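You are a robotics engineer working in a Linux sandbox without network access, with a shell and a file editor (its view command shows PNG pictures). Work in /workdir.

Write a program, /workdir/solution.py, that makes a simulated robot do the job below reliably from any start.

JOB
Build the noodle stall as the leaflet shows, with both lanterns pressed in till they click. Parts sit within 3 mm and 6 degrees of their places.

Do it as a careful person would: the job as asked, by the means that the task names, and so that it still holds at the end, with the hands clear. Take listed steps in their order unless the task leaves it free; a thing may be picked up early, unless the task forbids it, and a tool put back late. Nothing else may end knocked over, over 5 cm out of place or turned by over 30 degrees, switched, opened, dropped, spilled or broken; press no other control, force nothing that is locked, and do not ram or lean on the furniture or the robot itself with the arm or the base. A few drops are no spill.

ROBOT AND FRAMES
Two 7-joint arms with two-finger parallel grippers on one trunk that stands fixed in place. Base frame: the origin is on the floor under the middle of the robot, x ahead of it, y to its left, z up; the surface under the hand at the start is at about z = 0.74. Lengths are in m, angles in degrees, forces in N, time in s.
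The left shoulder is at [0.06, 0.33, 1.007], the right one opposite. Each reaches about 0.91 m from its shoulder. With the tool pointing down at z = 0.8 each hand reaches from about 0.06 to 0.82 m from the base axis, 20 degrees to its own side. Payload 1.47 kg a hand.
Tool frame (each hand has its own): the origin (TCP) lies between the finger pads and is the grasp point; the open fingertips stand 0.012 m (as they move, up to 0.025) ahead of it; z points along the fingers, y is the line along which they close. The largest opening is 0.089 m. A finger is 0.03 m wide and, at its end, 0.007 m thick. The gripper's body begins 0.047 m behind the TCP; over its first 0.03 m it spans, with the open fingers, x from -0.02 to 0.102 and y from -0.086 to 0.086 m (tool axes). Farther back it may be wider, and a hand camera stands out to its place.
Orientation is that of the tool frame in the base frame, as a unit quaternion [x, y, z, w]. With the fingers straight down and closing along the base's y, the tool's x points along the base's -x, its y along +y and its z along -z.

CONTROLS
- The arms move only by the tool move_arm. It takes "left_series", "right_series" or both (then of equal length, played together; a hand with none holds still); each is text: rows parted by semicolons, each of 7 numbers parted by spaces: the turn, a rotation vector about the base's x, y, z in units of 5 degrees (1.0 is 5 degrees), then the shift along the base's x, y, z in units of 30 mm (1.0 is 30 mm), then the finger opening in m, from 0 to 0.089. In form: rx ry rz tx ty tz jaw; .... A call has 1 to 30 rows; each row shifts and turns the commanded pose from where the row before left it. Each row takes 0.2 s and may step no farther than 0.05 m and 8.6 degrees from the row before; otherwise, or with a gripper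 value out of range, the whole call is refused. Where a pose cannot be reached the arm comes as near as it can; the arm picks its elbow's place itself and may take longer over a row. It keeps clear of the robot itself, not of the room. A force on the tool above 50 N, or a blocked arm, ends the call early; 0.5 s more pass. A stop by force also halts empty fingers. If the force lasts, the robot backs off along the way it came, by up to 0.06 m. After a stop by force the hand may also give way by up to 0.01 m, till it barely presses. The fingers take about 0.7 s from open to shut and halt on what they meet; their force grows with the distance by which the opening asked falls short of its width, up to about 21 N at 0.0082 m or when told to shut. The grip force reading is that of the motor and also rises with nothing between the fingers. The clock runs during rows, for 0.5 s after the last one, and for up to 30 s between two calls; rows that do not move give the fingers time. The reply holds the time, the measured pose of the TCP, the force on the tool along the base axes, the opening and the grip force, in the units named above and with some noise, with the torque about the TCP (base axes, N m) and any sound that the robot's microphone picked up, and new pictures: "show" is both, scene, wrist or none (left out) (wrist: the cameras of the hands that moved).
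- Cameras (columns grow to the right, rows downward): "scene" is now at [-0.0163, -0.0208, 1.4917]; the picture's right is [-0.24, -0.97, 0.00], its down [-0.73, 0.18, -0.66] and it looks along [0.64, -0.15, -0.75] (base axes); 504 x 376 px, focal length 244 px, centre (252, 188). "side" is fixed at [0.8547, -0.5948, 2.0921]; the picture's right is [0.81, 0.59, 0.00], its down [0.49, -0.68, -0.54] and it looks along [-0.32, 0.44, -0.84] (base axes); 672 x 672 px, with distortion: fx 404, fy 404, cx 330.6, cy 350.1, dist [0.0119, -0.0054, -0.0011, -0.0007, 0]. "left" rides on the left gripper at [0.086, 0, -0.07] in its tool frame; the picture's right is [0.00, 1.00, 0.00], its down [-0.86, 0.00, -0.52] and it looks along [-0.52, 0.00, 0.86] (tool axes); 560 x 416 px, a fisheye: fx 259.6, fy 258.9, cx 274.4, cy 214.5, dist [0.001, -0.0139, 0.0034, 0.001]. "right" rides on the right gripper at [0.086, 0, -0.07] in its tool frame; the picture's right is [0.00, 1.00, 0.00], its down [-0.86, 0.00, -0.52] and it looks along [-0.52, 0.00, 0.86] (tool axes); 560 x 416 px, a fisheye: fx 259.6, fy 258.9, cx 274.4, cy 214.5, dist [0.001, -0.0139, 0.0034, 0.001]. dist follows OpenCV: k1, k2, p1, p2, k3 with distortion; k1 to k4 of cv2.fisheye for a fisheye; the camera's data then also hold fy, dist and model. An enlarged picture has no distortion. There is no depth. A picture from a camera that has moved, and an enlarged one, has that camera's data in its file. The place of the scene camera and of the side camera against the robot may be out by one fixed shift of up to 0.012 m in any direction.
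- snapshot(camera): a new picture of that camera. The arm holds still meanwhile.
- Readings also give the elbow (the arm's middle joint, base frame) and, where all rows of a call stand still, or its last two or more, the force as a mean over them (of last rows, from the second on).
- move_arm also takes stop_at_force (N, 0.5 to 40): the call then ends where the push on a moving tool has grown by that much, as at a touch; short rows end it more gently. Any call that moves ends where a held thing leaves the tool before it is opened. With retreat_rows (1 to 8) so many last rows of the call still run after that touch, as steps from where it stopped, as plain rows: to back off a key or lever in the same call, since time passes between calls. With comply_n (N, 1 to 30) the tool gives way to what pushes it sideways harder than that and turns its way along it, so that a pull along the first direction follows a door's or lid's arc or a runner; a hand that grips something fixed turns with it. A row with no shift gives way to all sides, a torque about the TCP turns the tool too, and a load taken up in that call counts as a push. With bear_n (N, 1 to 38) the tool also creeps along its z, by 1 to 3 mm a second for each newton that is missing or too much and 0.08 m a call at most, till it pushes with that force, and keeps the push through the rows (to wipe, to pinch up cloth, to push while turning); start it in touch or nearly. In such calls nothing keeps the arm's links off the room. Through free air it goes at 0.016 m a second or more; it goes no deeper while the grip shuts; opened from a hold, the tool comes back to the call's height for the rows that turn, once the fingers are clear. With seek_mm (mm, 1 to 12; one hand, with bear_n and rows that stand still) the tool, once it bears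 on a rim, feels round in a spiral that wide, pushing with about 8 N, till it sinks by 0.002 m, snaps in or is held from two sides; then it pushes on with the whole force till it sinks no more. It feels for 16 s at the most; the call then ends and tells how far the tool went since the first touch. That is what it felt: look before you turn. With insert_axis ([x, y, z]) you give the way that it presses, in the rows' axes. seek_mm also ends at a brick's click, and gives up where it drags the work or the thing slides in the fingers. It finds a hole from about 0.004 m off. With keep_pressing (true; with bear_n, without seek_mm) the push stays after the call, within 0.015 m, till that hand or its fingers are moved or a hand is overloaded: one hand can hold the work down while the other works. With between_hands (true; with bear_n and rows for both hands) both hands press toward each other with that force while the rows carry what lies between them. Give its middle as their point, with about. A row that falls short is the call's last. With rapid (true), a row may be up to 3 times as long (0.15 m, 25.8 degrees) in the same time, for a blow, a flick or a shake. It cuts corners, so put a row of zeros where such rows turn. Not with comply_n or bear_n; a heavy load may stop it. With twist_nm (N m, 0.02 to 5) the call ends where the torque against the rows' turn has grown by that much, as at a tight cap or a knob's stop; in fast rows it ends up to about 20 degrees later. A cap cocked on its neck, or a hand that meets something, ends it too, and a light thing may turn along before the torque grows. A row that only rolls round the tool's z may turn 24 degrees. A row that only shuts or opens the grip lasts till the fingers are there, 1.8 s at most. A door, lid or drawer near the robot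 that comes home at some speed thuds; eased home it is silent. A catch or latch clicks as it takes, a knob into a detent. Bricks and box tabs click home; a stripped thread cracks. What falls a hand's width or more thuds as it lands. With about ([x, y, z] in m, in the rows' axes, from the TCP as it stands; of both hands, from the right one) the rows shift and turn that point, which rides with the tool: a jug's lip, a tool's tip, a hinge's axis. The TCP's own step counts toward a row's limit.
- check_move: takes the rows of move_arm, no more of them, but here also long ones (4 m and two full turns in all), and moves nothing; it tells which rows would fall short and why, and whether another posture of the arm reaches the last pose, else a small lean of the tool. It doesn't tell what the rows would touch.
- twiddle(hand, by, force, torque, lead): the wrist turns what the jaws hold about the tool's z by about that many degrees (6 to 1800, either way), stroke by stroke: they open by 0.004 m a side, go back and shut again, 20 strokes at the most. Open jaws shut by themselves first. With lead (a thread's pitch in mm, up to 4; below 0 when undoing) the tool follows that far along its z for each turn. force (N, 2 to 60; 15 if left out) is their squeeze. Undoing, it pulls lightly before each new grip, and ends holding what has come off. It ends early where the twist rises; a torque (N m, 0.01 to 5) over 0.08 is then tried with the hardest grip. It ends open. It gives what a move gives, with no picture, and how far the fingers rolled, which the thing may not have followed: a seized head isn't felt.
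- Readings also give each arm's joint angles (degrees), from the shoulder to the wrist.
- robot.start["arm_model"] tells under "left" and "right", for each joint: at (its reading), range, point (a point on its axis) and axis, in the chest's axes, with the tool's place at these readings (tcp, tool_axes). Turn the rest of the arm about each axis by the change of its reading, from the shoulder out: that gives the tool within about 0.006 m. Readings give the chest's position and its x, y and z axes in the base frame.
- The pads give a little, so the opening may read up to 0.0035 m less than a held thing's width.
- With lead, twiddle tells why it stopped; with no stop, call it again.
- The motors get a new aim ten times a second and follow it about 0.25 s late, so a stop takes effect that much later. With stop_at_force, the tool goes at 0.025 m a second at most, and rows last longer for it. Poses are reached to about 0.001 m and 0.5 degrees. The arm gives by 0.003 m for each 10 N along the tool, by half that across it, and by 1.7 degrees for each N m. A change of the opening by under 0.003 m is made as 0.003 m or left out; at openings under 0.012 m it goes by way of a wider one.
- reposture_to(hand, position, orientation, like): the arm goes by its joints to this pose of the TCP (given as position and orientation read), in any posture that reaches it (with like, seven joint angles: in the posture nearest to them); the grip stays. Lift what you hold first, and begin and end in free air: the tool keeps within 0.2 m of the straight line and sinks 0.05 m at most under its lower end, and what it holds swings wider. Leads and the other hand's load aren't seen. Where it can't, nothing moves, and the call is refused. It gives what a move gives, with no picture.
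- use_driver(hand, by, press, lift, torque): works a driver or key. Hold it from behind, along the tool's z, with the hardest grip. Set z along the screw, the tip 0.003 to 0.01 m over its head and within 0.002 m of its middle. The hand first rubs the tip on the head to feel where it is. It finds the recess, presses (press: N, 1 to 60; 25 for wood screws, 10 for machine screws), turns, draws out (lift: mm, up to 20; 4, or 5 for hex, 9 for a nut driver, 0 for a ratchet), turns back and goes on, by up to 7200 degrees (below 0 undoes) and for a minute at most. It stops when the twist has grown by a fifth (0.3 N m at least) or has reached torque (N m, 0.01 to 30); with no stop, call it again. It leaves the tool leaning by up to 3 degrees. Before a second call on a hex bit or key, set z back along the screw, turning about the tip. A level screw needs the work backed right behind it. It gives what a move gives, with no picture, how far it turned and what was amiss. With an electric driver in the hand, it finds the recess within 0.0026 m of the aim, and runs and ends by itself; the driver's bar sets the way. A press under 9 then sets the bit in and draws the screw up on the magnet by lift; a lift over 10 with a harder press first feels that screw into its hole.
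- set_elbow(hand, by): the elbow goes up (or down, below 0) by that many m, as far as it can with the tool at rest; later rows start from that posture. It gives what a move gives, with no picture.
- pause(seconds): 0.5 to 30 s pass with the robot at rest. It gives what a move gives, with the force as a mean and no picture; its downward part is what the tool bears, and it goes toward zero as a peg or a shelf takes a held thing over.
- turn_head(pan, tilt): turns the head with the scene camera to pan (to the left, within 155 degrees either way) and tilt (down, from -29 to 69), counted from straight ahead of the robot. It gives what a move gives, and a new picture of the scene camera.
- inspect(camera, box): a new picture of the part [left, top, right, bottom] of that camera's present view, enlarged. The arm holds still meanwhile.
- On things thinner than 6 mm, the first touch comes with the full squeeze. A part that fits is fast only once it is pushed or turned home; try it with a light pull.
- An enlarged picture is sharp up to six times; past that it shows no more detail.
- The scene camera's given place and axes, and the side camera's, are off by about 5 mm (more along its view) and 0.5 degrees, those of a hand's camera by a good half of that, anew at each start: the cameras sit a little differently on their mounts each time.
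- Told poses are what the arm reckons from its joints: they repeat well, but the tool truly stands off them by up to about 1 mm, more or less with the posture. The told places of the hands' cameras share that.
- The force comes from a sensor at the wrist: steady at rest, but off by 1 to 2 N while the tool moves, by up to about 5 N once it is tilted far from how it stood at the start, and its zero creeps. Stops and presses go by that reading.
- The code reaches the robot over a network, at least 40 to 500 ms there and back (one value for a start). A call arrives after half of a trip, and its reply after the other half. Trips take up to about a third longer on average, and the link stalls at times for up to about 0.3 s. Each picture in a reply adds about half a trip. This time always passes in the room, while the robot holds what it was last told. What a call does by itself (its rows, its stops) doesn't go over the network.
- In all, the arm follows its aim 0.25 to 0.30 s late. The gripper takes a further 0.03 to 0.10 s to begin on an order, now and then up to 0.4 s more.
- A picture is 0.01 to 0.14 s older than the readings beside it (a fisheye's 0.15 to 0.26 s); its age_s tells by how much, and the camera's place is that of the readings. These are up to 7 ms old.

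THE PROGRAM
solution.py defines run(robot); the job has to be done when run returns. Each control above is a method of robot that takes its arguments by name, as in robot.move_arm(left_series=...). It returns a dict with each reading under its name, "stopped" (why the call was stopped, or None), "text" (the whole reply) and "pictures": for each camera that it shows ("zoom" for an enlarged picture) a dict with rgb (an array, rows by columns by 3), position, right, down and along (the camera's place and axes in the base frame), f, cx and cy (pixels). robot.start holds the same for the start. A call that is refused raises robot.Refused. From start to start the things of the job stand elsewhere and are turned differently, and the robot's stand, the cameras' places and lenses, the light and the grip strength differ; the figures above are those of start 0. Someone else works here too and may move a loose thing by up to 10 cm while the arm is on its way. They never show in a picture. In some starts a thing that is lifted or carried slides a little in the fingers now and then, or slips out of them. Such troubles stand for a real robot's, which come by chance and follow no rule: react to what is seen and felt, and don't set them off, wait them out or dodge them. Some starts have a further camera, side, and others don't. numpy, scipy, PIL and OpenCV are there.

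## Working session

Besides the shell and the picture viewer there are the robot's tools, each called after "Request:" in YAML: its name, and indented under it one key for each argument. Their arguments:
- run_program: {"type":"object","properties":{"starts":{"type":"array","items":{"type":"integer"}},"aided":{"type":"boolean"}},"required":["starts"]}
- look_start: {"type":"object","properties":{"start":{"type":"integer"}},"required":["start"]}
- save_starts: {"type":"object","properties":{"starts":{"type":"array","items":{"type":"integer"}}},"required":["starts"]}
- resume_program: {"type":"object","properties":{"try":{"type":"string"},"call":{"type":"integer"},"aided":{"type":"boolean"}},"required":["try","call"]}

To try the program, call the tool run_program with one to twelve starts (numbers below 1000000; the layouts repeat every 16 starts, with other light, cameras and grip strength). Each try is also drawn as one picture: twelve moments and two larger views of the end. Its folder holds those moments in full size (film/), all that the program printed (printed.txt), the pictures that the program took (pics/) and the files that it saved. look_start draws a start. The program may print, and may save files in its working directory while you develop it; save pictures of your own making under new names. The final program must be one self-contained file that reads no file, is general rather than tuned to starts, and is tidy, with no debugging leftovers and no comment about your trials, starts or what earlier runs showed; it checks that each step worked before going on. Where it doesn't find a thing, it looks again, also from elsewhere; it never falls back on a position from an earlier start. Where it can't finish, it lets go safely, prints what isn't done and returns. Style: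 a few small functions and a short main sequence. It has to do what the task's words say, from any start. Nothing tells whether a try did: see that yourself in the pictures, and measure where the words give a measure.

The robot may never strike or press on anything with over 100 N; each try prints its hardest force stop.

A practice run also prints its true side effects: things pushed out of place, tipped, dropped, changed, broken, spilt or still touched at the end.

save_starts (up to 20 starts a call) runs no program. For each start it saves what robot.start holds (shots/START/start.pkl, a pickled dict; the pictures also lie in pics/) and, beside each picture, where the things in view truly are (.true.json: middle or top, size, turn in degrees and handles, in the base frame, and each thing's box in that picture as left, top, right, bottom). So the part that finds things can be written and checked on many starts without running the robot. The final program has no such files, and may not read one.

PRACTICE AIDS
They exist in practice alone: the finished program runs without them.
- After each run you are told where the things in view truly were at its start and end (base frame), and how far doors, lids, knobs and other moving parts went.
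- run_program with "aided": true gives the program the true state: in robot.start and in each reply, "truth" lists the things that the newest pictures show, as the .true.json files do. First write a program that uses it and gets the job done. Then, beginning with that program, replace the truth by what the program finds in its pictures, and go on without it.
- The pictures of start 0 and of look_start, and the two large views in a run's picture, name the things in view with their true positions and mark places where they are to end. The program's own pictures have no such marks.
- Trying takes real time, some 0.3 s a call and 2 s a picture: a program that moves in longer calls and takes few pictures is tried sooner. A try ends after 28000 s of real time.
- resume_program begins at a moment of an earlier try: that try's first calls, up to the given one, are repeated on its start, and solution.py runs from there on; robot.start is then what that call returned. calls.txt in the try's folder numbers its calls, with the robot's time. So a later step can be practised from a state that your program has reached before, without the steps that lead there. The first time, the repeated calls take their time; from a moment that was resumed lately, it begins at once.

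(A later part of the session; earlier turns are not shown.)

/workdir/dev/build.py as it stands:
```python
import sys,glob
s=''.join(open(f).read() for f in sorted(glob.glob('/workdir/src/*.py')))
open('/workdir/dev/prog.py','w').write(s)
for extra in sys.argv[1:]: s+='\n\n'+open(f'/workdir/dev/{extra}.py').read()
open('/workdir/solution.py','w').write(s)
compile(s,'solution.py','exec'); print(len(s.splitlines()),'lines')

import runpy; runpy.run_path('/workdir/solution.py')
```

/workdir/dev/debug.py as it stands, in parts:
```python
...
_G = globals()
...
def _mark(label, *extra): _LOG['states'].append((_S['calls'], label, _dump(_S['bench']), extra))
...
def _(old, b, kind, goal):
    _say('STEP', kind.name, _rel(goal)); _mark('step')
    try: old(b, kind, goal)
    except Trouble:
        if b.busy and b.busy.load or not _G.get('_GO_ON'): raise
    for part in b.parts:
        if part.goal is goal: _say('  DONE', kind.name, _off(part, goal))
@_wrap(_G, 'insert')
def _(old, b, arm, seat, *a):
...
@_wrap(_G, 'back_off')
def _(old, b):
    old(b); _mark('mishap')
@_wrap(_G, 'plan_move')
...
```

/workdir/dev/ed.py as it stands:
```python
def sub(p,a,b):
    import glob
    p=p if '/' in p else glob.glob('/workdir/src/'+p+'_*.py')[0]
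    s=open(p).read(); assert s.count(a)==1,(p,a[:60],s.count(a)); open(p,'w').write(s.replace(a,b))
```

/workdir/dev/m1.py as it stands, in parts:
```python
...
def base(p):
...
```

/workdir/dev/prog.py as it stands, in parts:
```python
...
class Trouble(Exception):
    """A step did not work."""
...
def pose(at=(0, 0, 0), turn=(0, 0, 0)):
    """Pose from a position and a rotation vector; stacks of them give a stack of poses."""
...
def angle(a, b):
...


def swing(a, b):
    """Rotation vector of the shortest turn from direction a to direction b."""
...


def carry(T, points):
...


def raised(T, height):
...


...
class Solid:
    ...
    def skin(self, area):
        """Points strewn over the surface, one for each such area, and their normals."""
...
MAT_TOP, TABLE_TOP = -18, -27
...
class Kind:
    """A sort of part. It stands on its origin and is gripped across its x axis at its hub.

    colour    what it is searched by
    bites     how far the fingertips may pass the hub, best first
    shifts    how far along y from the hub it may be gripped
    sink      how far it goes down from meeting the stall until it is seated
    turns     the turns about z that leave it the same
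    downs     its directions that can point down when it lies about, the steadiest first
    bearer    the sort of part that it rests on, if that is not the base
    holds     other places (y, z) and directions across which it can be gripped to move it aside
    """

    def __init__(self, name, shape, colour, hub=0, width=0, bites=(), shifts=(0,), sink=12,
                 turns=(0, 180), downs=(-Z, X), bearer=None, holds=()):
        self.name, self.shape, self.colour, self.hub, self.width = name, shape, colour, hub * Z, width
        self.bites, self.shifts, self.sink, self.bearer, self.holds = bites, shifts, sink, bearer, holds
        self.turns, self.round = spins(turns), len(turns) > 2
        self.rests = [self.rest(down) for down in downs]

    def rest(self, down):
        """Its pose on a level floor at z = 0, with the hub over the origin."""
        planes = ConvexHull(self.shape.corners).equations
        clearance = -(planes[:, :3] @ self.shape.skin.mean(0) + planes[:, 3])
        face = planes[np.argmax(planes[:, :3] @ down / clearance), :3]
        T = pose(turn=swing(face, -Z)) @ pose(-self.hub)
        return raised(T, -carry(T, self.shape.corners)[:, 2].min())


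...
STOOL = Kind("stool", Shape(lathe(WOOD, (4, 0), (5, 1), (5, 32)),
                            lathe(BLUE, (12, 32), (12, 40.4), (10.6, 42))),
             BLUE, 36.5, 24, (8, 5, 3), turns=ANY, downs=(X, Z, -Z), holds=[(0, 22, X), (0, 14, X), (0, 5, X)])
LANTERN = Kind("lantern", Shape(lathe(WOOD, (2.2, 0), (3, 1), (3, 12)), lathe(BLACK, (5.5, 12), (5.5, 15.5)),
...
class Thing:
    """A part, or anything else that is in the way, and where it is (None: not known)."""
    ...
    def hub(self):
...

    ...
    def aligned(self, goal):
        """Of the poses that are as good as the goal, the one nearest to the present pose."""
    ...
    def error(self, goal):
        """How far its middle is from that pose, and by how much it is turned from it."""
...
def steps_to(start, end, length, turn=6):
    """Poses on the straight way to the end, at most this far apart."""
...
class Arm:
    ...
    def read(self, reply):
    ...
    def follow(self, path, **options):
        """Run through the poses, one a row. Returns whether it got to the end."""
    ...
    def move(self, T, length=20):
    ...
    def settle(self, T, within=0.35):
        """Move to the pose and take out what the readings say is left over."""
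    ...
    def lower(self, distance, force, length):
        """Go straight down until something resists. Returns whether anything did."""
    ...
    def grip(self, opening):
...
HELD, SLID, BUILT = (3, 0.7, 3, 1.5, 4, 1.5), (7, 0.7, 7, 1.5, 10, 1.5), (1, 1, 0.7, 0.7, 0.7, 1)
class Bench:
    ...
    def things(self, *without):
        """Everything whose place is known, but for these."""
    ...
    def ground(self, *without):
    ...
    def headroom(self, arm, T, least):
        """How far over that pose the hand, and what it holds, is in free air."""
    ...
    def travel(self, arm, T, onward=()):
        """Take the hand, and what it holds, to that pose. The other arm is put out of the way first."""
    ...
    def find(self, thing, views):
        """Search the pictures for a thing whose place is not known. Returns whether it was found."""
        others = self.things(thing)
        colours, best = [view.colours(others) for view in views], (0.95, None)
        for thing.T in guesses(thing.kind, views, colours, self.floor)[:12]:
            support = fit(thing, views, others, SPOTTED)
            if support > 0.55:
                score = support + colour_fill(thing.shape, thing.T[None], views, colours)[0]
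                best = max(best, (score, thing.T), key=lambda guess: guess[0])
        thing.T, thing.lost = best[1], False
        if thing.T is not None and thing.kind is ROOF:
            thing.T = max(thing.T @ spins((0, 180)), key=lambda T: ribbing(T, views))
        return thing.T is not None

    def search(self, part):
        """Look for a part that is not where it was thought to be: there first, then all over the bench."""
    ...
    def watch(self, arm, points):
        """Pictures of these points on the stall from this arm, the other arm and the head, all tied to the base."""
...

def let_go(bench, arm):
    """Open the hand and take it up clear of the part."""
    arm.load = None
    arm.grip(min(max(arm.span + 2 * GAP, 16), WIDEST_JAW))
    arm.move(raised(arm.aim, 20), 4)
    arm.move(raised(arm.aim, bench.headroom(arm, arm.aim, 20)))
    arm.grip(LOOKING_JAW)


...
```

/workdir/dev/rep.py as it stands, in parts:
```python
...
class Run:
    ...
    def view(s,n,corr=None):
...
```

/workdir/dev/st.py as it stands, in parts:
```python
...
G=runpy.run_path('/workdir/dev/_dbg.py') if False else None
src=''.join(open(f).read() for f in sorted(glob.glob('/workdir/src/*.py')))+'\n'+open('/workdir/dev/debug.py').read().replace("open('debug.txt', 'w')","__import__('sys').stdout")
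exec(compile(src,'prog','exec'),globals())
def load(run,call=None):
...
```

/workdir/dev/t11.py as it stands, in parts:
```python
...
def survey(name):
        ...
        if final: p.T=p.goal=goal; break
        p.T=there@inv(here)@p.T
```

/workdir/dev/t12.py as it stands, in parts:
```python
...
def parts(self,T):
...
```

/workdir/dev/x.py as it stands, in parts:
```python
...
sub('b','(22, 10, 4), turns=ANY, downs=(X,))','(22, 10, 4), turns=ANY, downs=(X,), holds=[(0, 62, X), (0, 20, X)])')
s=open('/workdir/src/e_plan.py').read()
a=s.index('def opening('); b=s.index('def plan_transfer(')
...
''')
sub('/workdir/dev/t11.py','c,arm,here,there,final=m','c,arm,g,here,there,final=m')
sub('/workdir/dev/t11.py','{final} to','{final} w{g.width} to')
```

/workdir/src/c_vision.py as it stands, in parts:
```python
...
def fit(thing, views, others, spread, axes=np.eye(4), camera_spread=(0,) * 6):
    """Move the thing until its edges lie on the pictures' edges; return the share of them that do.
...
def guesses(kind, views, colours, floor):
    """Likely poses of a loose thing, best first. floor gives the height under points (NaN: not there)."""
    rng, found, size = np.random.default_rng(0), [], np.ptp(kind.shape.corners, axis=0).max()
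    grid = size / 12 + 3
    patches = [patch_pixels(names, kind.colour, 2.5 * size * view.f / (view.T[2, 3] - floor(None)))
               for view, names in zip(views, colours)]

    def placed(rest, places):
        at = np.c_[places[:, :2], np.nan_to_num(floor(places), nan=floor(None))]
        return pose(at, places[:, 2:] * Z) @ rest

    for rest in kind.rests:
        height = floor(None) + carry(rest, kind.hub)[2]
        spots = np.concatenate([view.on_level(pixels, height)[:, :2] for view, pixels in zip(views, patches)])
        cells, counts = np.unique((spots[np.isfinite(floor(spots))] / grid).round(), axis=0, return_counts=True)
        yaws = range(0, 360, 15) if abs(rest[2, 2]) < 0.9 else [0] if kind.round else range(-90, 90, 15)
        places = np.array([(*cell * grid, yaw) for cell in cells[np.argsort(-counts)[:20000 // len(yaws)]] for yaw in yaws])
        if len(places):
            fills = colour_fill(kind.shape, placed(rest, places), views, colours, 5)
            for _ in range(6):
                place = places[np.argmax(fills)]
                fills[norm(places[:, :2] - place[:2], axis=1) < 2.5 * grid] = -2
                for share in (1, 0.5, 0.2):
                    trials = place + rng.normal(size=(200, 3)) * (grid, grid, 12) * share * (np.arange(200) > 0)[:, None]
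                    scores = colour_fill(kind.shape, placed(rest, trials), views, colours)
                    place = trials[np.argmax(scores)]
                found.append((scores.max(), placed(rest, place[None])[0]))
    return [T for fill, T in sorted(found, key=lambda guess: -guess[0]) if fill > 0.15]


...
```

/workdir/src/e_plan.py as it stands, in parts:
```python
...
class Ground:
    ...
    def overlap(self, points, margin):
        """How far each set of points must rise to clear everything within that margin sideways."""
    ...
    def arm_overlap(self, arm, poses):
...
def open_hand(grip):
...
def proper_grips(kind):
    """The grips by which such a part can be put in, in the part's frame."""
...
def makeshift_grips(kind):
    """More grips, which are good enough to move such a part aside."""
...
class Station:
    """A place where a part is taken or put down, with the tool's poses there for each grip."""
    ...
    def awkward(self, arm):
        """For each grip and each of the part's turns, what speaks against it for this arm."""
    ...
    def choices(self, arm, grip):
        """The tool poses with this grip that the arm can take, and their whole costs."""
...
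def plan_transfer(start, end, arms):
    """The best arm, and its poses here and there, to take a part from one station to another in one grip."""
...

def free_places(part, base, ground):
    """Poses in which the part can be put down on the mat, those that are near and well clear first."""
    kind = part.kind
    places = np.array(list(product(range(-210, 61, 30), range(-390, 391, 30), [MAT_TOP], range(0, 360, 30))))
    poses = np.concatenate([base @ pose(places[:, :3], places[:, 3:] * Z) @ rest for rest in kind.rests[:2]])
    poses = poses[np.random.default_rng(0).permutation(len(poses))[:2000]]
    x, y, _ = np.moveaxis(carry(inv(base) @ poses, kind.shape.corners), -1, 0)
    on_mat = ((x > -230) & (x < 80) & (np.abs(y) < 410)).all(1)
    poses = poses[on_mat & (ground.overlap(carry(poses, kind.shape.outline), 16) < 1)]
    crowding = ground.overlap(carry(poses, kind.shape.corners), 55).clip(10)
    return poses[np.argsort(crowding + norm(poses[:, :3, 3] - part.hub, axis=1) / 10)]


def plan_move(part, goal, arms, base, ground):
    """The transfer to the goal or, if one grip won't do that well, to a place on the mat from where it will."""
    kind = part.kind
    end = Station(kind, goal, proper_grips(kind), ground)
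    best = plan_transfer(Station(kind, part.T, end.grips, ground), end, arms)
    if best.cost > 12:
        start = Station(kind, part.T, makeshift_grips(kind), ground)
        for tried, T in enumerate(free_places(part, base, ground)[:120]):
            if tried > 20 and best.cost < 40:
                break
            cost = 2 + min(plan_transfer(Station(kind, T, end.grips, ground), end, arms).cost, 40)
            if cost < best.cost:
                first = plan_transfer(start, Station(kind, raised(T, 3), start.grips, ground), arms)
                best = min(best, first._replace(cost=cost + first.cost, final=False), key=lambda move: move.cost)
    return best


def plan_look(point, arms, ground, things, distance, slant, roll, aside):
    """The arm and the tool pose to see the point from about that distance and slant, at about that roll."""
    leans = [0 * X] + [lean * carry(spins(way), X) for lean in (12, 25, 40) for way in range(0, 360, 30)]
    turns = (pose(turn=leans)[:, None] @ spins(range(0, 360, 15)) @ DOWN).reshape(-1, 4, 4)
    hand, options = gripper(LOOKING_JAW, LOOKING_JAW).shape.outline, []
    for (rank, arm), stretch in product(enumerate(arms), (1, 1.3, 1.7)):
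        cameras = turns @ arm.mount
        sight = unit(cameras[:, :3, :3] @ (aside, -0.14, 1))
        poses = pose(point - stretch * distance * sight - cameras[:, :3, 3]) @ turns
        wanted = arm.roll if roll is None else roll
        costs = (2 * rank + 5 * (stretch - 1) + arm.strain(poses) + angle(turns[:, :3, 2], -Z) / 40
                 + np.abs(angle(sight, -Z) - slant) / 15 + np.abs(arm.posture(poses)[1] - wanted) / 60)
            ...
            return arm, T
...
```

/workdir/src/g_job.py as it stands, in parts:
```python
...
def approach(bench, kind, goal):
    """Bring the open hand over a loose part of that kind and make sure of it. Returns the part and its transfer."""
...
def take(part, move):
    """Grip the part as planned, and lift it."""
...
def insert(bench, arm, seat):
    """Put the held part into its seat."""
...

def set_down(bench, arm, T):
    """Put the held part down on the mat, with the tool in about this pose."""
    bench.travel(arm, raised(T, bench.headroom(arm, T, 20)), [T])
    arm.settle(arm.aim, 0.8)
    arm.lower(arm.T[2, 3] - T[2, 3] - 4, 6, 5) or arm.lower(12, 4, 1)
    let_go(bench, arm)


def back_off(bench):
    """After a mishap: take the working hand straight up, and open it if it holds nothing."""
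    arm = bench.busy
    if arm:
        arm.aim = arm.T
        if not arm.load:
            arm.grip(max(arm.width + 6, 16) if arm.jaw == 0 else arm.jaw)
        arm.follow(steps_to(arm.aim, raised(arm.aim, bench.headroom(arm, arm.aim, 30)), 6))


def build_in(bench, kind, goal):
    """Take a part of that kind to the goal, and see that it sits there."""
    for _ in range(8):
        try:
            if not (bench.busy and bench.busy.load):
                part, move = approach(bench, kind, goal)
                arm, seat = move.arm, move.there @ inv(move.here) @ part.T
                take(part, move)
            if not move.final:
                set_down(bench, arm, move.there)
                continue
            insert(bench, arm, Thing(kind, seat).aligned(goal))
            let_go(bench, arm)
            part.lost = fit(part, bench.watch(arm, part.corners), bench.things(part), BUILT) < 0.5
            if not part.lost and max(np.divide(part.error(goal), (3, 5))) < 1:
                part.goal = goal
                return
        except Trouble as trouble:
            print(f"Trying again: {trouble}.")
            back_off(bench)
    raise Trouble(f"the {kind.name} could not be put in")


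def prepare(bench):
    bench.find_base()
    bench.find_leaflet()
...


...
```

```bash
cd /workdir/dev; cat > t16.py <<'E'
from t11 import *
b=survey('012_start7')
p=min((p for p in b.parts if p.kind is STOOL),key=lambda p:norm((inv(b.base.T)@p.T)[:2,3]-(142,-302)))
p.T=b.base.T@pose((-60,150,MAT_TOP))@STOOL.rests[1]
b.parts[1].T=None
g=b.ground(p); gr=makeshift_grips(STOOL); s=Station(STOOL,p.T,gr,g)
F=free_places(p,b.base.T,g)[:120]; print(len(F),(abs(F[:,2,2])<0.5).sum())
T=F[abs(F[:,2,2])<0.5][0]; e=Station(STOOL,raised(T,3),gr,g); print(T)
arm=b.arms[0]
for i in range(len(gr)):
    a=angle(gr[i].pose[:3,2],Z)
    if 40<a<80 and gr[i].width==10:
        t=s.tools[i]; pts=carry(t,open_hand(gr[i]).shape.outline); lean=angle(e.tools[i][:,:3,2],-Z); j=np.argmin(lean)
        print(i,round(a),gr[i].pose[:3,3].round(),np.isfinite(s.awkward(arm)[i]).sum(),g.overlap(pts,2).min().round(),g.arm_overlap(arm,t).min().round(),len(s.choices(arm,i)[0]),'|',lean.min().round(),g.overlap(carry(e.tools[i][j],open_hand(gr[i]).shape.outline),2).round(1),np.isfinite(e.awkward(arm)[i]).sum(),len(e.choices(arm,i)[0]))
E
python3 t16.py | head -40
```

```text
120 48
[[  0.1   0.4   0.9 561.1]
 [ -0.2   0.9  -0.4  56.7]
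 [ -1.   -0.1   0.2 753.1]
 [  0.    0.    0.    1. ]]
1462 45 [-0. 12.  2.] 12 -13.0 -188.0 8 | 58.0 123.5 3 0
1464 45 [-0. 15. -1.] 12 -16.0 -191.0 8 | 58.0 121.3 3 0
1467 45 [-0. 16. -2.] 12 -17.0 -192.0 8 | 58.0 118.5 3 0
1469 45 [ 0. 12.  2.] 12 -1.0 -188.0 0 | 58.0 79.7 3 0
1471 45 [ 0. 15. -1.] 12 -4.0 -191.0 2 | 58.0 78.6 3 0
1473 45 [ 0. 16. -2.] 12 -5.0 -192.0 2 | 58.0 77.6 3 0
1475 60 [-0. 15.  6.] 11 -12.0 -149.0 7 | 43.0 80.3 3 0
1476 60 [-0. 18.  4.] 11 -14.0 -151.0 7 | 43.0 77.3 3 0
1479 60 [-0. 20.  3.] 11 -15.0 -152.0 7 | 43.0 72.5 3 0
1482 60 [-0. 15.  6.] 13 33.0 -149.0 0 | 43.0 54.4 3 0
1484 60 [ 0. 18.  4.] 13 31.0 -151.0 0 | 43.0 51.5 3 0
1487 60 [ 0. 20.  3.] 13 30.0 -152.0 0 | 43.0 50.0 3 0
1490 75 [-0. 16. 10.] 0 6.0 -112.0 0 | 28.0 48.7 2 0
1492 75 [-0. 20.  9.] 0 5.0 -117.0 0 | 28.0 42.8 2 0
1493 75 [-0. 22.  8.] 0 5.0 -117.0 0 | 28.0 41.1 2 0
1495 75 [-0. 16. 10.] 0 64.0 -112.0 0 | 28.0 13.6 2 0
1497 75 [ 0. 20.  9.] 0 63.0 -117.0 0 | 28.0 14.4 2 0
1498 75 [ 0. 22.  8.] 0 62.0 -117.0 0 | 28.0 12.7 2 0
1663 75 [ -0. -16.  10.] 0 64.0 -112.0 0 | 28.0 13.6 2 0
1665 75 [ -0. -20.   9.] 0 63.0 -117.0 0 | 28.0 14.4 2 0
1667 75 [ -0. -22.   8.] 0 62.0 -117.0 0 | 28.0 12.7 2 0
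1669 75 [  0. -16.  10.] 0 6.0 -112.0 0 | 28.0 48.7 2 0
1670 75 [  0. -20.   9.] 0 5.0 -117.0 0 | 28.0 42.8 2 0
1672 75 [  0. -22.   8.] 0 5.0 -117.0 0 | 28.0 41.1 2 0
1674 60 [ -0. -15.   6.] 13 33.0 -149.0 0 | 43.0 54.4 3 0
1677 60 [ -0. -18.   4.] 13 31.0 -151.0 0 | 43.0 51.5 3 0
1680 60 [ -0. -20.   3.] 13 30.0 -152.0 0 | 43.0 50.0 3 0
1683 60 [  0. -15.   6.] 11 -12.0 -149.0 7 | 43.0 80.3 3 0
1686 60 [  0. -18.   4.] 11 -14.0 -151.0 7 | 43.0 77.3 3 0
1689 60 [  0. -20.   3.] 11 -15.0 -152.0 7 | 43.0 72.5 3 0
1692 45 [ -0. -12.   2.] 12 -1.0 -188.0 0 | 58.0 79.7 3 0
1695 45 [ -0. -15.  -1.] 12 -4.0 -191.0 2 | 58.0 78.6 3 0
1697 45 [ -0. -16.  -2.] 12 -5.0 -192.0 2 | 58.0 77.6 3 0
1700 45 [  0. -12.   2.] 12 -13.0 -188.0 8 | 58.0 123.5 3 0
1702 45 [  0. -15.  -1.] 12 -16.0 -191.0 8 | 58.0 121.3 3 0
```

```bash
cd /workdir/dev; python3 - <<'E'
from ed import sub
sub('c','for _ in range(6):','for _ in range(12):')
sub('f','''        others = self.things(thing)
        colours, best = [view.colours(others) for view in views], (0.95, None)
        for thing.T in guesses(thing.kind, views, colours, self.floor)[:12]:
''','''        others, ground = self.things(thing), self.ground(thing)
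        colours, best = [view.colours(others) for view in views], (0.95, None)
        poses = guesses(thing.kind, views, colours, self.floor)
        for thing.T in [T for T in poses if np.mean(ground.overlap(carry(T, thing.shape.skin)[:, None], 2) > 5) < 0.15][:10]:
''')
sub('b','''    def rest(self, down):
        """Its pose on a level floor at z = 0, with the hub over the origin."""
        planes = ConvexHull(self.shape.corners).equations
        clearance = -(planes[:, :3] @ self.shape.skin.mean(0) + planes[:, 3])
        face = planes[np.argmax(planes[:, :3] @ down / clearance), :3]
        T = pose(turn=swing(face, -Z)) @ pose(-self.hub)
        return raised(T, -carry(T, self.shape.corners)[:, 2].min())
''','''    def face(self, down):
        """The normal of the side on which it comes to rest when that direction is turned down."""
        planes = ConvexHull(self.shape.corners).equations
        clearance = -(planes[:, :3] @ self.shape.skin.mean(0) + planes[:, 3])
        return planes[np.argmax(planes[:, :3] @ down / clearance), :3]

    def stand(self, down):
        """Its pose on a level floor at z = 0, with that direction down and the hub over the origin."""
        T = pose(turn=swing(down, -Z)) @ pose(-self.hub)
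        return raised(T, -carry(T, self.shape.corners)[:, 2].min())
''')
sub('b','''        self.rests = [self.rest(down) for down in downs]
''','''        self.rests = [self.stand(self.face(down)) for down in downs]
        self.stages = self.rests[:2] + [self.stand(down) for down in tips]
''')
sub('b','''bearer=None, holds=()):''','''tips=(), bearer=None, holds=()):''')
sub('b','''    bearer    the sort''','''    tips      directions that may point down when it is let go, for it to tip over from there
    bearer    the sort''')
sub('b','downs=(X, Z, -Z), holds','downs=(X, Z, -Z), tips=[X + Z / 2],\n             holds')
sub('e','for rest in kind.rests[:2]]','for rest in kind.stages]')
sub('e','''            cost = 2 + min(plan_transfer(Station(kind, T, end.grips, ground), end, arms).cost, 40)
''','''            then = T if any(np.allclose(T[2, :3], rest[2, :3]) for rest in kind.rests) else None
            cost = 2 + (30 if then is None else min(plan_transfer(Station(kind, T, end.grips, ground), end, arms).cost, 40))
''')
E
python3 build.py; rm cache/12.pkl; time python3 t11.py 012_start7 012_start12
```

```text
1396 lines
012_start7
  stool [  40. -439.  -27.] 0.3 r tilt 1>0 roll 4>25 tcp [ 0. -0. 54.] True w24 to [-87.   0.  42.] 15.3s
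  stool [ 142. -302.   14.] 35.4 r tilt 15>15 roll 78>88 tcp [ -4.   1. -11.] False w10 to [ -61. -386.   38.] 12.0s
  stool [ -60. -390.   27.] 32.8 r tilt 0>0 roll 95>95 tcp [-0.  0. 16.] False w24 to [ -60. -390.   11.] 10.6s
  stool [ -60. -390.   27.] 32.8 r tilt 0>0 roll 95>95 tcp [ 0.  0. 16.] False w24 to [ -60. -390.   11.] 11.5s
  stool [ -60. -390.   27.] 32.8 r tilt 0>0 roll 95>95 tcp [ 0.  0. 16.] False w24 to [ -60. -390.   11.] 10.3s
  stool [ -60. -390.   27.] 32.8 r tilt 0>0 roll 95>95 tcp [ 0.  0. 16.] False w24 to [ -60. -390.   11.] 10.4s
  stool [ -60. -390.   27.] 32.8 r tilt 0>0 roll 95>95 tcp [ 0.  0. 16.] False w24 to [ -60. -390.   11.] 10.0s
  post [  55. -285.  -18.] 2.6 r tilt 10>10 roll 106>110 tcp [  3.   6. 114.] True w12 to [ 48.  86. 102.] 3.3s
  lantern [ -20. -350.  -16.] 6.3 r tilt 30>50 roll -141>-49 tcp [-18.   2.  68.] True w24 to [-105.   91.   56.] 5.5s
  lantern [ -51. -483.  -25.] 35.1 r tilt 8>9 roll 10>-8 tcp [-21.   3.  30.] False w11 to [-189.  117.   14.] 2.1s
  lantern [-173.  138.  -11.] 6.1 l tilt 21>60 roll -126>54 tcp [-13.   2.  69.] True w24 to [-100.  -86.   57.] 0.3s
012_start12
  pot [-249. -132.  -17.] 33.8 l tilt 3>3 roll 121>127 tcp [-15.   2.  29.] False w24 to [-216.  -89.   12.] 2.8s
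  pot [-188.  -93.   -4.] 6.5 l tilt 37>50 roll -109>64 tcp [-17.   2.  36.] True w24 to [-65.   0.  76.] 0.3s
  lantern [ -20. -343.  -16.] 7.1 r tilt 32>50 roll -140>-42 tcp [-18.   2.  68.] True w24 to [-105.   91.   56.] 2.2s
  lantern [ -59. -437.  -25.] 37.4 r tilt 15>2 roll -50>-52 tcp [-19.   8.  65.] False w24 to [ -91. -390.   19.] 1.6s
real	2m57.855s
user	3m9.137s
sys	0m1.595s
```

```bash
cd /workdir/dev; python3 - <<'E'
from ed import sub
sub('b','''        self.stages = self.rests[:2] + [self.stand(down) for down in tips]
''','''        self.stages = [(T, T) for T in self.rests[:2]] + [(self.stand(down), self.rests[0]) for down in tips]
''')
s=open('/workdir/src/e_plan.py').read()
a=s.index('def free_places'); b=s.index('def plan_look')
s=s[:a]+'''def free_places(part, base, ground):
    """Pairs of poses on the mat to let the part go in and for it to rest in, near and well clear ones first."""
    places = np.array(list(product(range(-210, 61, 30), range(-390, 391, 30), [MAT_TOP], range(0, 360, 30))))
    pairs = base @ pose(places[:, :3], places[:, 3:] * Z)[:, None, None] @ np.array(part.kind.stages)
    pairs = np.random.default_rng(0).permutation(pairs.reshape(-1, 2, 4, 4))[:2500]
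    x, y, _ = np.moveaxis(carry(inv(base) @ pairs[:, 1], part.shape.corners), -1, 0)
    on_mat = ((x > -230) & (x < 80) & (np.abs(y) < 410)).all(1)
    pairs = pairs[on_mat & (ground.overlap(carry(pairs[:, 1], part.shape.outline), 16) < 1)]
    crowding = ground.overlap(carry(pairs[:, 1], part.shape.corners), 55).clip(10)
    return pairs[np.argsort(crowding + norm(pairs[:, 1, :3, 3] - part.hub, axis=1) / 10)]


def plan_move(part, goal, arms, base, ground):
    """The transfer to the goal or, if one grip won't do that well, to a better place on the mat."""
    kind = part.kind
    end = Station(kind, goal, proper_grips(kind), ground)
    best = plan_transfer(Station(kind, part.T, end.grips, ground), end, arms)
    if best.cost > 12:
        start = Station(kind, part.T, makeshift_grips(kind), ground)
        for tried, (T, rest) in enumerate(free_places(part, base, ground)[:150]):
            if tried > 20 and best.cost < 40:
                break
            cost = 2 + min(plan_transfer(Station(kind, rest, end.grips, ground), end, arms).cost, 40)
            if cost < best.cost:
                first = plan_transfer(start, Station(kind, raised(T, 3), start.grips, ground), arms)
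                best = min(best, first._replace(cost=cost + first.cost, final=False), key=lambda move: move.cost)
    return best


'''+s[b:]
open('/workdir/src/e_plan.py','w').write(s)
sub('g','''    let_go(bench, arm)


def back_off''','''    arm.load.lost = True
    let_go(bench, arm)


def back_off''')
sub('/workdir/dev/t11.py','''        p.T=there@inv(here)@p.T
''','''        p.T=there@inv(here)@p.T
        if kind is STOOL and -0.8<p.T[2,2]<-0.2: p.T=pose(np.r_[p.hub[:2],b.base.T[2,3]+MAT_TOP],np.degrees(np.arctan2(p.T[1,2],p.T[0,2]))*Z)@kind.rests[0]
        else: p.T=raised(p.T,-3)
''')
E
python3 build.py; time python3 t11.py 012_start7 012_start12
```

```text
1395 lines
012_start7
  stool [  40. -439.  -27.] 0.3 r tilt 1>0 roll 4>25 tcp [ 0. -0. 54.] True w24 to [-87.   0.  42.] 10.0s
  stool [ 142. -302.   14.] 15.5 r tilt 15>48 roll -88>-120 tcp [-4. -0. -2.] False w10 to [ 16. 122.  19.] 6.6s
  stool [ 22. 122. -13.] 6.1 r tilt 37>40 roll 116>-56 tcp [-18.  -2.  47.] True w24 to [-103.   55.   35.] 4.2s
  stool [  91. -179.  -22.] 21.6 r tilt 15>2 roll -150>-95 tcp [-20.   2.  42.] False w25 to [ -90. -391.   19.] 3.1s
  stool [ -95. -355.  -13.] 8.2 r tilt 27>50 roll -141>29 tcp [-21.   3.  45.] True w24 to [-102.  -61.   33.] 0.5s
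  lantern [ -20. -350.  -16.] 6.3 r tilt 30>50 roll -141>-49 tcp [-18.   2.  68.] True w24 to [-105.   91.   56.] 7.3s
  lantern [ -51. -483.  -25.] 11.7 r tilt 8>9 roll 10>-84 tcp [-21.   3.  30.] False w11 to [-116. -356.   14.] 3.4s
  lantern [-112. -330.  -14.] 6.2 r tilt 31>50 roll -139>-40 tcp [-16.   2.  75.] True w24 to [-103.  -82.   63.] 0.3s
012_start12
  pot [-249. -132.  -17.] 10.5 r tilt 13>13 roll 10>57 tcp [-19.   3.  19.] False w24 to [-178.  -94.   15.] 3.4s
  pot [-172. -110.   -7.] 6.6 r tilt 27>60 roll 135>-30 tcp [-19.   3.  33.] True w24 to [-66.   5.  73.] 0.2s
  lantern [ -20. -343.  -16.] 5.8 r tilt 32>50 roll -140>-42 tcp [-18.   2.  68.] True w24 to [-105.   91.   56.] 4.0s
  lantern [ -59. -437.  -25.] 13.9 r tilt 15>2 roll -50>-48 tcp [-19.   8.  65.] False w24 to [ -31. -390.   19.] 3.3s
  lantern [  26. -367.  -14.] 6.6 r tilt 22>60 roll -88>16 tcp [-17.   7.  72.] True w24 to [-103.  -95.   60.] 0.3s
real	1m1.867s
user	1m4.581s
sys	0m1.068s
```

```bash
cd /workdir; ls runs/022_start15 runs/016_start5; cat runs/022_start15/printed.txt | head; tail -30 runs/022_start15/debug.txt | cut -c1-200; du -sh runs; df -h /workdir | tail -1
```

```text
runs/016_start5:
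calls.txt
debug.txt
film
film.png
log.pkl
pics
printed.txt
solution.py

runs/022_start15:
calls.txt
debug.txt
film
film.png
log.pkl
pics
printed.txt
solution.py
[1154|812]     press (7,) went [-0.4 -1.  -0. ] f [ 0.4  0.2 -0.8] [  1.5  -1.7 174.1] tilt 0.1 yaw -0.1
[1154|814]   fit#32 base [22, 23] 0.00 moved [0. 0. 0.] [-0. -0.  0.]
[1154|816]   fit#37 roof [22, 23, 24, 25] 0.90 moved [-0.2 -0.6  0.3] [-0.  -0.  -0.1]
[1154|816]   sight foot [0.21 0.74 1.5 ] rot [ 0.8  -0.21 -0.16] | seat [ 1.   -1.63  0.51]
[1161|822]   fit#38 base [26, 27] 0.00 moved [0. 0. 0.] [-0. -0.  0.]
[1161|824]   fit#41 sign [26, 27, 28, 29] 0.94 moved [0.2 0.6 0.6] [-0.4  0.1  0.1]
[1164|827]   fit#42 sign [30] 0.98 moved [-0.  -1.  -1.4] [-1.   0.3  0. ]
[1172|832]     shut right 4.0 [  1.7  -3.6 217.4] tilt 9.4 yaw 89.7 roll -69 f [-0.2  0.  -1.1]
[1176|835]       joints right [ 19.  28.   5.  74.   7.  75. -68.]
[1176|837]   fit#43 base [31, 32] 0.00 moved [0. 0. 0.] [-0. -0.  0.]
[1176|839]   fit#46 sign [31, 32, 33, 34] 0.87 moved [0.6 0.6 1.4] [ 0.6  0.4 -0.1]
[1176|839]   fit#48 roof [31, 32, 33, 34] 0.93 moved [ 0.3  0.7 -0. ] [ 0.1 -0.   0. ]
[1176|839]   sight foot [-1.02  2.42 26.28] rot [ 0.46  0.51 -0.12] | seat [ 1.27 -0.94  0.48]
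[1184|844]     lower 19.0 F6: went 4.0 hit True f [ 0.2  0.2 -0.7] [  2.4  -0.5 183.6] tilt 0.1 yaw -0.1
[1190|849]       relax from f [0.1 0.1 6.1] went [-0.1  0.   0.1] [0.   0.48 0.04]
[1190|849]     press (7,) went [-0.2  0.1  0. ] f [ 0.4 -0.4 -0.4] [  2.   -0.4 183.6] tilt 0.1 yaw -0.1
[1191|852]   fit#49 base [35, 36] 0.00 moved [0. 0. 0.] [-0. -0.  0.]
[1191|854]   sight foot [ 0.44  0.96 18.06] rot [ 0.22 -0.02 -0.18] | seat [ 0.96 -0.82  0.45]
[1199|857]     lower 19.0 F6: went 13.8 hit True f [ 0.1  0.2 -0.2] [  1.4  -0.3 173.9] tilt 0.3 yaw -0.3
[1205|862]       relax from f [-0.6  0.1  7.1] went [-0.9  0.2  0. ] [ 0.01  0.49 -0.04]
[1205|862]     press (7,) went [-0.8 -0.1 -0.1] f [ 0.4 -0.3 -0.4] [  0.2  -0.4 173.8] tilt 0.3 yaw -0.4
[1205|864]   fit#55 base [39, 40] 0.00 moved [0. 0. 0.] [-0. -0.  0.]
[1205|866]   fit#58 sign [39, 40, 41, 42] 0.83 moved [ 0.1  0.5 -1.9] [ 3.2 -0.5  0.1]
[1205|866]   fit#59 sign [39, 40, 41, 42] 0.87 moved [ 0.  -0.3  1.3] [-1.7  0.1  0.1]
[1205|866]   fit#60 roof [39, 40, 41, 42] 0.81 moved [-0.7  0.1 -0.1] [ 0.1  0.  -0. ]
[1205|866]   sight foot [0.29 1.34 0.99] rot [ 1.67 -0.15 -0.15] | seat [ 0.28 -0.67  0.39]
[1212|872]   fit#61 base [43, 44] 0.00 moved [0. 0. 0.] [-0. -0.  0.]
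[1212|874]   DONE sign foot [0.55 0.08 1.5 ] rot [ 1.08  0.35 -0.01]
[1222|877]       off by [ 0.06  1.91 -0.92] [-22.4, -34.4, -12.7, 137.8, 13.6, 75.5, 87.7]
[1222|877] end 185s real
465M	runs
/dev/vda        252G  2.0G   80G   3% /
```

```bash
cd /workdir/dev; python3 - <<'E'
from ed import sub
s=open('/workdir/src/g_job.py').read()
a=s.index('def set_down'); b=s.index('def prepare')
s=s[:a]+'''def set_down(bench, arm, T):
    """Put the held part down on the mat, with the tool in about this pose."""
    bench.travel(arm, raised(T, bench.headroom(arm, T, 20)), [T])
    arm.settle(arm.aim, 0.8)
    arm.lower(arm.T[2, 3] - T[2, 3] - 4, 6, 5) or arm.lower(12, 4, 1)
    arm.load.lost = True
    let_go(bench, arm)


def back_off(bench, origin):
    """After a mishap: take the working hand straight up, and put what it holds back where it came from."""
    arm = bench.busy
    if arm:
        arm.aim = arm.T
        if not arm.load:
            arm.grip(max(arm.width + 6, 16) if arm.jaw == 0 else arm.jaw)
        arm.follow(steps_to(arm.aim, raised(arm.aim, bench.headroom(arm, arm.aim, 30)), 6))
        if arm.load:
            with suppress(Trouble):
                set_down(bench, arm, raised(origin, 3) @ inv(arm.hold))


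def build_in(bench, kind, goal):
    """Take a part of that kind to the goal, and see that it sits there."""
    origin = None
    for _ in range(8):
        try:
            part, move = approach(bench, kind, goal)
            arm, origin = move.arm, part.T
            take(part, move)
            if not move.final:
                set_down(bench, arm, move.there)
                continue
            insert(bench, arm, Thing(kind, move.there @ inv(move.here) @ origin).aligned(goal))
            let_go(bench, arm)
            part.lost = fit(part, bench.watch(arm, part.corners), bench.things(part), BUILT) < 0.5
            if not part.lost and max(np.divide(part.error(goal), (3, 5))) < 1:
                part.goal = goal
                return
        except Trouble as trouble:
            print(f"Trying again: {trouble}.")
            back_off(bench, origin)
    raise Trouble(f"the {kind.name} could not be put in")


'''+s[b:]
open('/workdir/src/g_job.py','w').write(s)
sub('/workdir/dev/debug.py','''def _(old, b):
    old(b); _mark('mishap')''','''def _(old, b, *a):
    old(b, *a); _mark('mishap')''')
sub('/workdir/dev/debug.py','''    except Trouble:
        if b.busy and b.busy.load or not _G.get('_GO_ON'): raise
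''','''    except Trouble:
        if b.busy and b.busy.load or not _G.get('_GO_ON'): raise
        _S['skipped'] = _S.get('skipped', 0) + 1
        if _S['skipped'] > 2: raise
''')
open('goon.py','w').write('_GO_ON=True\n')
E
cat > lg.py <<'E'
# lg.py RUN...: the notable lines of the debug logs
import sys,glob,re
for name in sys.argv[1:]:
  for d in sorted(glob.glob(f'/workdir/runs/*{name}*')):
    print('==',d.split('/')[-1]); step=''; n=0; out=[]
    for l in open(d+'/debug.txt'):
        l=l.rstrip()
        if 'STEP' in l: step=l.split('STEP ')[1].split(' [')[0]; n=0; sk=0
        if 'lower' in l and re.search(r'lower [\d.]+ F6',l) and 'tilt' in l: n+=1
        if 'DONE' in l:
            f=[float(x) for x in re.findall(r'-?\d+\.?\d*(?:e-?\d+)?',l.split('foot')[1])]
            if n>2 or max(map(abs,f[:3]))>1.6 or max(map(abs,f[3:]))>2.5: print('  ',l[:110],f'lowers {n}')
        elif any(k in l for k in ('TROUBLE','follow failed','end ','False')) and 'lower' not in l and 'hit' not in l or 'heard' in l and 'snap' not in l: print('  ',l[:150],'<'+step+'>')
    print(open(d+'/printed.txt').read()[-500:] if 'Traceback' in open(d+'/printed.txt').read() or 'Error' in open(d+'/printed.txt').read() else '',end='')
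E
python3 build.py debug goon
```

```text
1562 lines
```

Request:
run_program:
  starts: [16,17,18,19]

```text
start 16: the program ran to its end; ended at 2638 s after 1263 calls; force stops 0; side effects: stall lantern1 on the floor; picture: runs/023_start16/film.png
truly, at the start (base frame, m): stall post middle [0.73, -0.322, 0.817], turned -90.0 degrees; stall post middle [0.73, -0.382, 0.817], turned -90.0 degrees; stall post middle [0.73, -0.442, 0.817], turned -90.0 degrees; stall post middle [0.73, -0.502, 0.817], turned -90.0 degrees; peg stool middle [0.672, -0.404, 0.77], turned -91.0 degrees; peg stool middle [0.778, -0.344, 0.761], turned -42.0 degrees; peg stool middle [0.553, -0.587, 0.761], turned -111.0 degrees; menu wall middle [0.56, 0.143, 0.803], turned -90.0 degrees; window wall middle [0.512, 0.193, 0.788], turned -90.0 degrees; window wall middle [0.512, 0.093, 0.788], turned -90.0 degrees; counter block middle [0.541, -0.13, 0.775], turned 89.0 degrees; counter plank middle [0.465, -0.152, 0.762], turned -90.0 degrees; noodle pot middle [0.417, -0.136, 0.755], turned 30.0 degrees; gable beam middle [0.596, -0.364, 0.774], turned 151.0 degrees; gable beam middle [0.448, -0.363, 0.774], turned -26.0 degrees; shop curtain middle [0.512, -0.427, 0.77], turned -90.0 degrees
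truly, at the end (base frame, m): stall post middle [0.729, -0.283, 0.823], turned -11.0 degrees; stall post middle [0.646, -0.036, 0.755], turned 16.0 degrees; stall post middle [0.694, -0.398, 0.766], turned 34.0 degrees; stall post middle [0.617, -0.169, 0.823], turned -11.0 degrees; peg stool middle [0.545, -0.289, 0.776], turned -11.0 degrees; peg stool middle [0.792, -0.353, 0.761], turned 48.0 degrees; peg stool middle [0.577, -0.321, 0.776], turned -12.0 degrees; menu wall middle [0.672, -0.227, 0.809], turned -45.0 degrees; window wall middle [0.586, -0.2, 0.794], turned -135.0 degrees; window wall middle [0.698, -0.312, 0.794], turned -135.0 degrees; counter block middle [0.604, -0.294, 0.781], turned 135.0 degrees; counter plank middle [0.622, -0.302, 0.81], turned -56.0 degrees; noodle pot middle [0.623, -0.296, 0.823], turned 26.0 degrees; gable beam middle [0.623, -0.426, 0.774], turned 134.0 degrees; gable beam middle [0.47, -0.407, 0.774], turned -25.0 degrees; shop curtain middle [0.534, -0.47, 0.77], turned -90.0 degrees
Trying again: the fingers met something on the way to the stool.
Trying again: the fingers met something on the way to the stool.
Trying again: the fingers met something on the way to the stool.
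Trying again: the fingers met something on the way to the stool.
Trying again: the fingers met something on the way to the stool.
Trying again: the fingers met something on the way to the stool.
Trying again: the fingers met something on the way to the stool.
Trying again: the fingers met something on the way to the stool.
Trying again: the counter plank is not to be seen in the hand.
Trying again: the lantern is not to be seen in the hand.
Trying again: the fingers met something on the way to the lantern.
Trying again: the fingers met something on the way to the lantern.
Trying again: the fingers met something on the way to the lantern.
Trying again: the fingers met something on the way to the lantern.
Trying again: the fingers met something on the way to the lantern.
Trying again: the fingers met something on the way to the lantern.
Trying again: the fingers met something on the way to the lantern.
Trying again: the fingers met something on the way to the lantern.
Trying again: the lantern met something over its place.
Trying again: the lantern does not stay in its place.
Trying again: the lantern is not to be seen.
Trying again: there is no way to grip the lantern.
Trying again: there is no way to grip the lantern.
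Trying again: there is no way to grip the lantern.
Trying again: there is no way to grip the lantern.

start 17: the program ran to its end; ended at 2350 s after 1061 calls; force stops 1, the hardest at 57 N; side effects: none; picture: runs/023_start17/film.png
truly, at the start (base frame, m): stall post middle [0.63, -0.222, 0.817], turned -90.0 degrees; stall post middle [0.63, -0.282, 0.817], turned -90.0 degrees; stall post middle [0.63, -0.342, 0.817], turned -90.0 degrees; stall post middle [0.63, -0.402, 0.817], turned -90.0 degrees; peg stool middle [0.826, -0.313, 0.761], turned -141.0 degrees; peg stool middle [0.672, -0.193, 0.761], turned -130.0 degrees; peg stool middle [0.457, -0.401, 0.77], turned -97.0 degrees; menu wall middle [0.46, 0.243, 0.803], turned -90.0 degrees; window wall middle [0.412, 0.293, 0.788], turned -90.0 degrees; window wall middle [0.412, 0.193, 0.788], turned -90.0 degrees; counter block middle [0.407, -0.11, 0.775], turned -89.0 degrees; counter plank middle [0.365, -0.052, 0.762], turned -90.0 degrees; noodle pot middle [0.337, -0.343, 0.764], turned -61.0 degrees; gable beam middle [0.503, -0.274, 0.774], turned -175.0 degrees; gable beam middle [0.465, -0.282, 0.774], turned 0.0 degrees; shop curtain middle [0.412, -0.327, 0.77], turned -90.0 degrees
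truly, at the end (base frame, m): stall post middle [0.547, -0.199, 0.84], turned -56.0 degrees; stall post middle [0.586, -0.133, 0.78], turned -124.0 degrees; stall post middle [0.583, -0.017, 0.824], turned -34.0 degrees; stall post middle [0.492, -0.05, 0.834], turned -12.0 degrees; peg stool middle [0.503, -0.192, 0.791], turned 79.0 degrees; peg stool middle [0.469, -0.106, 0.788], turned -34.0 degrees; peg stool middle [0.486, -0.149, 0.789], turned -35.0 degrees; menu wall middle [0.614, -0.095, 0.813], turned -68.0 degrees; window wall middle [0.542, -0.038, 0.798], turned -158.0 degrees; window wall middle [0.602, -0.187, 0.804], turned -158.0 degrees; counter block middle [0.522, -0.134, 0.791], turned -68.0 degrees; counter plank middle [0.519, -0.128, 0.821], turned -69.0 degrees; noodle pot middle [0.52, -0.126, 0.833], turned -13.0 degrees; gable beam middle [0.492, -0.281, 0.775], turned -177.0 degrees; gable beam middle [0.465, -0.281, 0.774], turned 0.0 degrees; shop curtain middle [0.412, -0.326, 0.77], turned -90.0 degrees
Trying again: the lantern does not go in.
Trying again: the lantern does not stay in its place.
Trying again: the lantern slipped out of the fingers.
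Trying again: the right arm did not get through.
Trying again: the right arm did not get through.
Trying again: no free place to look from.
Trying again: no free place to look from.
Trying again: no free place to look from.
Trying again: no free place to look from.
Trying again: no free place to look from.
Trying again: no free place to look from.
Trying again: no free place to look from.
Trying again: no free place to look from.
Trying again: no free place to look from.
Trying again: no free place to look from.
Trying again: the fingers met something on the way to the gable beam.
Trying again: the fingers met something on the way to the gable beam.
Trying again: the fingers met something on the way to the gable beam.
Trying again: the fingers met something on the way to the gable beam.
Trying again: the fingers met something on the way to the gable beam.
Trying again: the fingers met something on the way to the gable beam.
Trying again: the fingers met something on the way to the gable beam.
Trying again: the fingers met something on the way to the gable beam.

start 18: the program ran to its end; ended at 23 s after 40 calls; force stops 0; side effects: none; picture: runs/023_start18/film.png
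truly, at the start (base frame, m): stall post middle [0.68, -0.172, 0.817], turned -90.0 degrees; stall post middle [0.68, -0.232, 0.817], turned -90.0 degrees; stall post middle [0.68, -0.292, 0.817], turned -90.0 degrees; stall post middle [0.68, -0.352, 0.817], turned -90.0 degrees; peg stool middle [0.736, -0.25, 0.749], turned 74.0 degrees; peg stool middle [0.807, -0.282, 0.761], turned -1.0 degrees; peg stool middle [0.652, -0.402, 0.77], turned 108.0 degrees; menu wall middle [0.51, 0.293, 0.803], turned -90.0 degrees; window wall middle [0.462, 0.343, 0.788], turned -90.0 degrees; window wall middle [0.462, 0.243, 0.788], turned -90.0 degrees; counter block middle [0.52, 0.123, 0.775], turned -175.0 degrees; counter plank middle [0.415, -0.002, 0.762], turned -90.0 degrees; noodle pot middle [0.422, -0.208, 0.764], turned 81.0 degrees; gable beam middle [0.565, -0.232, 0.774], turned 0.0 degrees; gable beam middle [0.515, -0.194, 0.774], turned 16.0 degrees; shop curtain middle [0.462, -0.277, 0.77], turned -90.0 degrees
truly, at the end (base frame, m): stall post middle [0.68, -0.172, 0.817], turned -90.0 degrees; stall post middle [0.68, -0.232, 0.817], turned -90.0 degrees; stall post middle [0.68, -0.292, 0.817], turned -90.0 degrees; stall post middle [0.68, -0.352, 0.817], turned -90.0 degrees; peg stool middle [0.736, -0.25, 0.749], turned 74.0 degrees; peg stool middle [0.807, -0.282, 0.761], turned -1.0 degrees; peg stool middle [0.652, -0.402, 0.77], turned 108.0 degrees; menu wall middle [0.51, 0.293, 0.803], turned -90.0 degrees; window wall middle [0.462, 0.343, 0.788], turned -90.0 degrees; window wall middle [0.462, 0.243, 0.788], turned -90.0 degrees; counter block middle [0.52, 0.123, 0.775], turned -175.0 degrees; counter plank middle [0.415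, -0.002, 0.762], turned -90.0 degrees; noodle pot middle [0.422, -0.208, 0.764], turned 81.0 degrees; gable beam middle [0.565, -0.232, 0.774], turned 0.0 degrees; gable beam middle [0.515, -0.194, 0.774], turned 16.0 degrees; shop curtain middle [0.462, -0.277, 0.77], turned -90.0 degrees

start 19: the program ran to its end; ended at 1480 s after 961 calls; force stops 0; side effects: none; picture: runs/023_start19/film.png
truly, at the start (base frame, m): stall post middle [0.58, -0.222, 0.817], turned -90.0 degrees; stall post middle [0.58, -0.282, 0.817], turned -90.0 degrees; stall post middle [0.58, -0.342, 0.817], turned -90.0 degrees; stall post middle [0.58, -0.402, 0.817], turned -90.0 degrees; peg stool middle [0.521, -0.301, 0.77], turned -50.0 degrees; peg stool middle [0.633, -0.327, 0.761], turned 75.0 degrees; peg stool middle [0.413, -0.498, 0.749], turned 172.0 degrees; menu wall middle [0.41, 0.243, 0.803], turned -90.0 degrees; window wall middle [0.362, 0.293, 0.788], turned -90.0 degrees; window wall middle [0.362, 0.193, 0.788], turned -90.0 degrees; counter block middle [0.374, -0.052, 0.775], turned -90.0 degrees; counter plank middle [0.315, -0.052, 0.762], turned -90.0 degrees; noodle pot middle [0.299, -0.392, 0.764], turned -163.0 degrees; gable beam middle [0.465, -0.282, 0.774], turned 0.0 degrees; gable beam middle [0.32, -0.277, 0.774], turned -5.0 degrees; shop curtain middle [0.362, -0.327, 0.77], turned -90.0 degrees
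truly, at the end (base frame, m): stall post middle [0.572, 0.02, 0.823], turned -64.0 degrees; stall post middle [0.476, 0.023, 0.823], turned -59.0 degrees; stall post middle [0.569, -0.139, 0.823], turned -60.0 degrees; stall post middle [0.473, -0.137, 0.823], turned -57.0 degrees; peg stool middle [0.437, -0.011, 0.776], turned -48.0 degrees; peg stool middle [0.436, -0.056, 0.776], turned 61.0 degrees; peg stool middle [0.435, -0.103, 0.776], turned -89.0 degrees; menu wall middle [0.571, -0.06, 0.809], turned -91.0 degrees; window wall middle [0.526, -0.138, 0.794], turned 179.0 degrees; window wall middle [0.439, 0.092, 0.751], turned -115.0 degrees; counter block middle [0.475, -0.057, 0.781], turned -91.0 degrees; counter plank middle [0.476, -0.057, 0.81], turned -91.0 degrees; noodle pot middle [0.476, -0.057, 0.822], turned -135.0 degrees; gable beam middle [0.524, 0.022, 0.904], turned 89.0 degrees; gable beam middle [0.521, -0.138, 0.904], turned -92.0 degrees; shop curtain middle [0.369, -0.328, 0.77], turned -90.0 degrees
Trying again: the window wall slipped out of the fingers.
Trying again: there is no way to grip the window wall.
Trying again: there is no way to grip the window wall.
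Trying again: there is no way to grip the window wall.
Trying again: there is no way to grip the window wall.
Trying again: there is no way to grip the window wall.
Trying again: there is no way to grip the window wall.
Trying again: there is no way to grip the window wall.
Trying again: there is no way to grip the window wall.
Trying again: the right arm did not get through.
Trying again: no free place to look from.
Trying again: no free place to look from.
Trying again: no free place to look from.
Trying again: no free place to look from.
Trying again: no free place to look from.
Trying again: no free place to look from.
Trying again: no free place to look from.
Trying again: the left arm did not get through.
Trying again: the left arm did not get through.
Trying again: the right arm did not get through.
```

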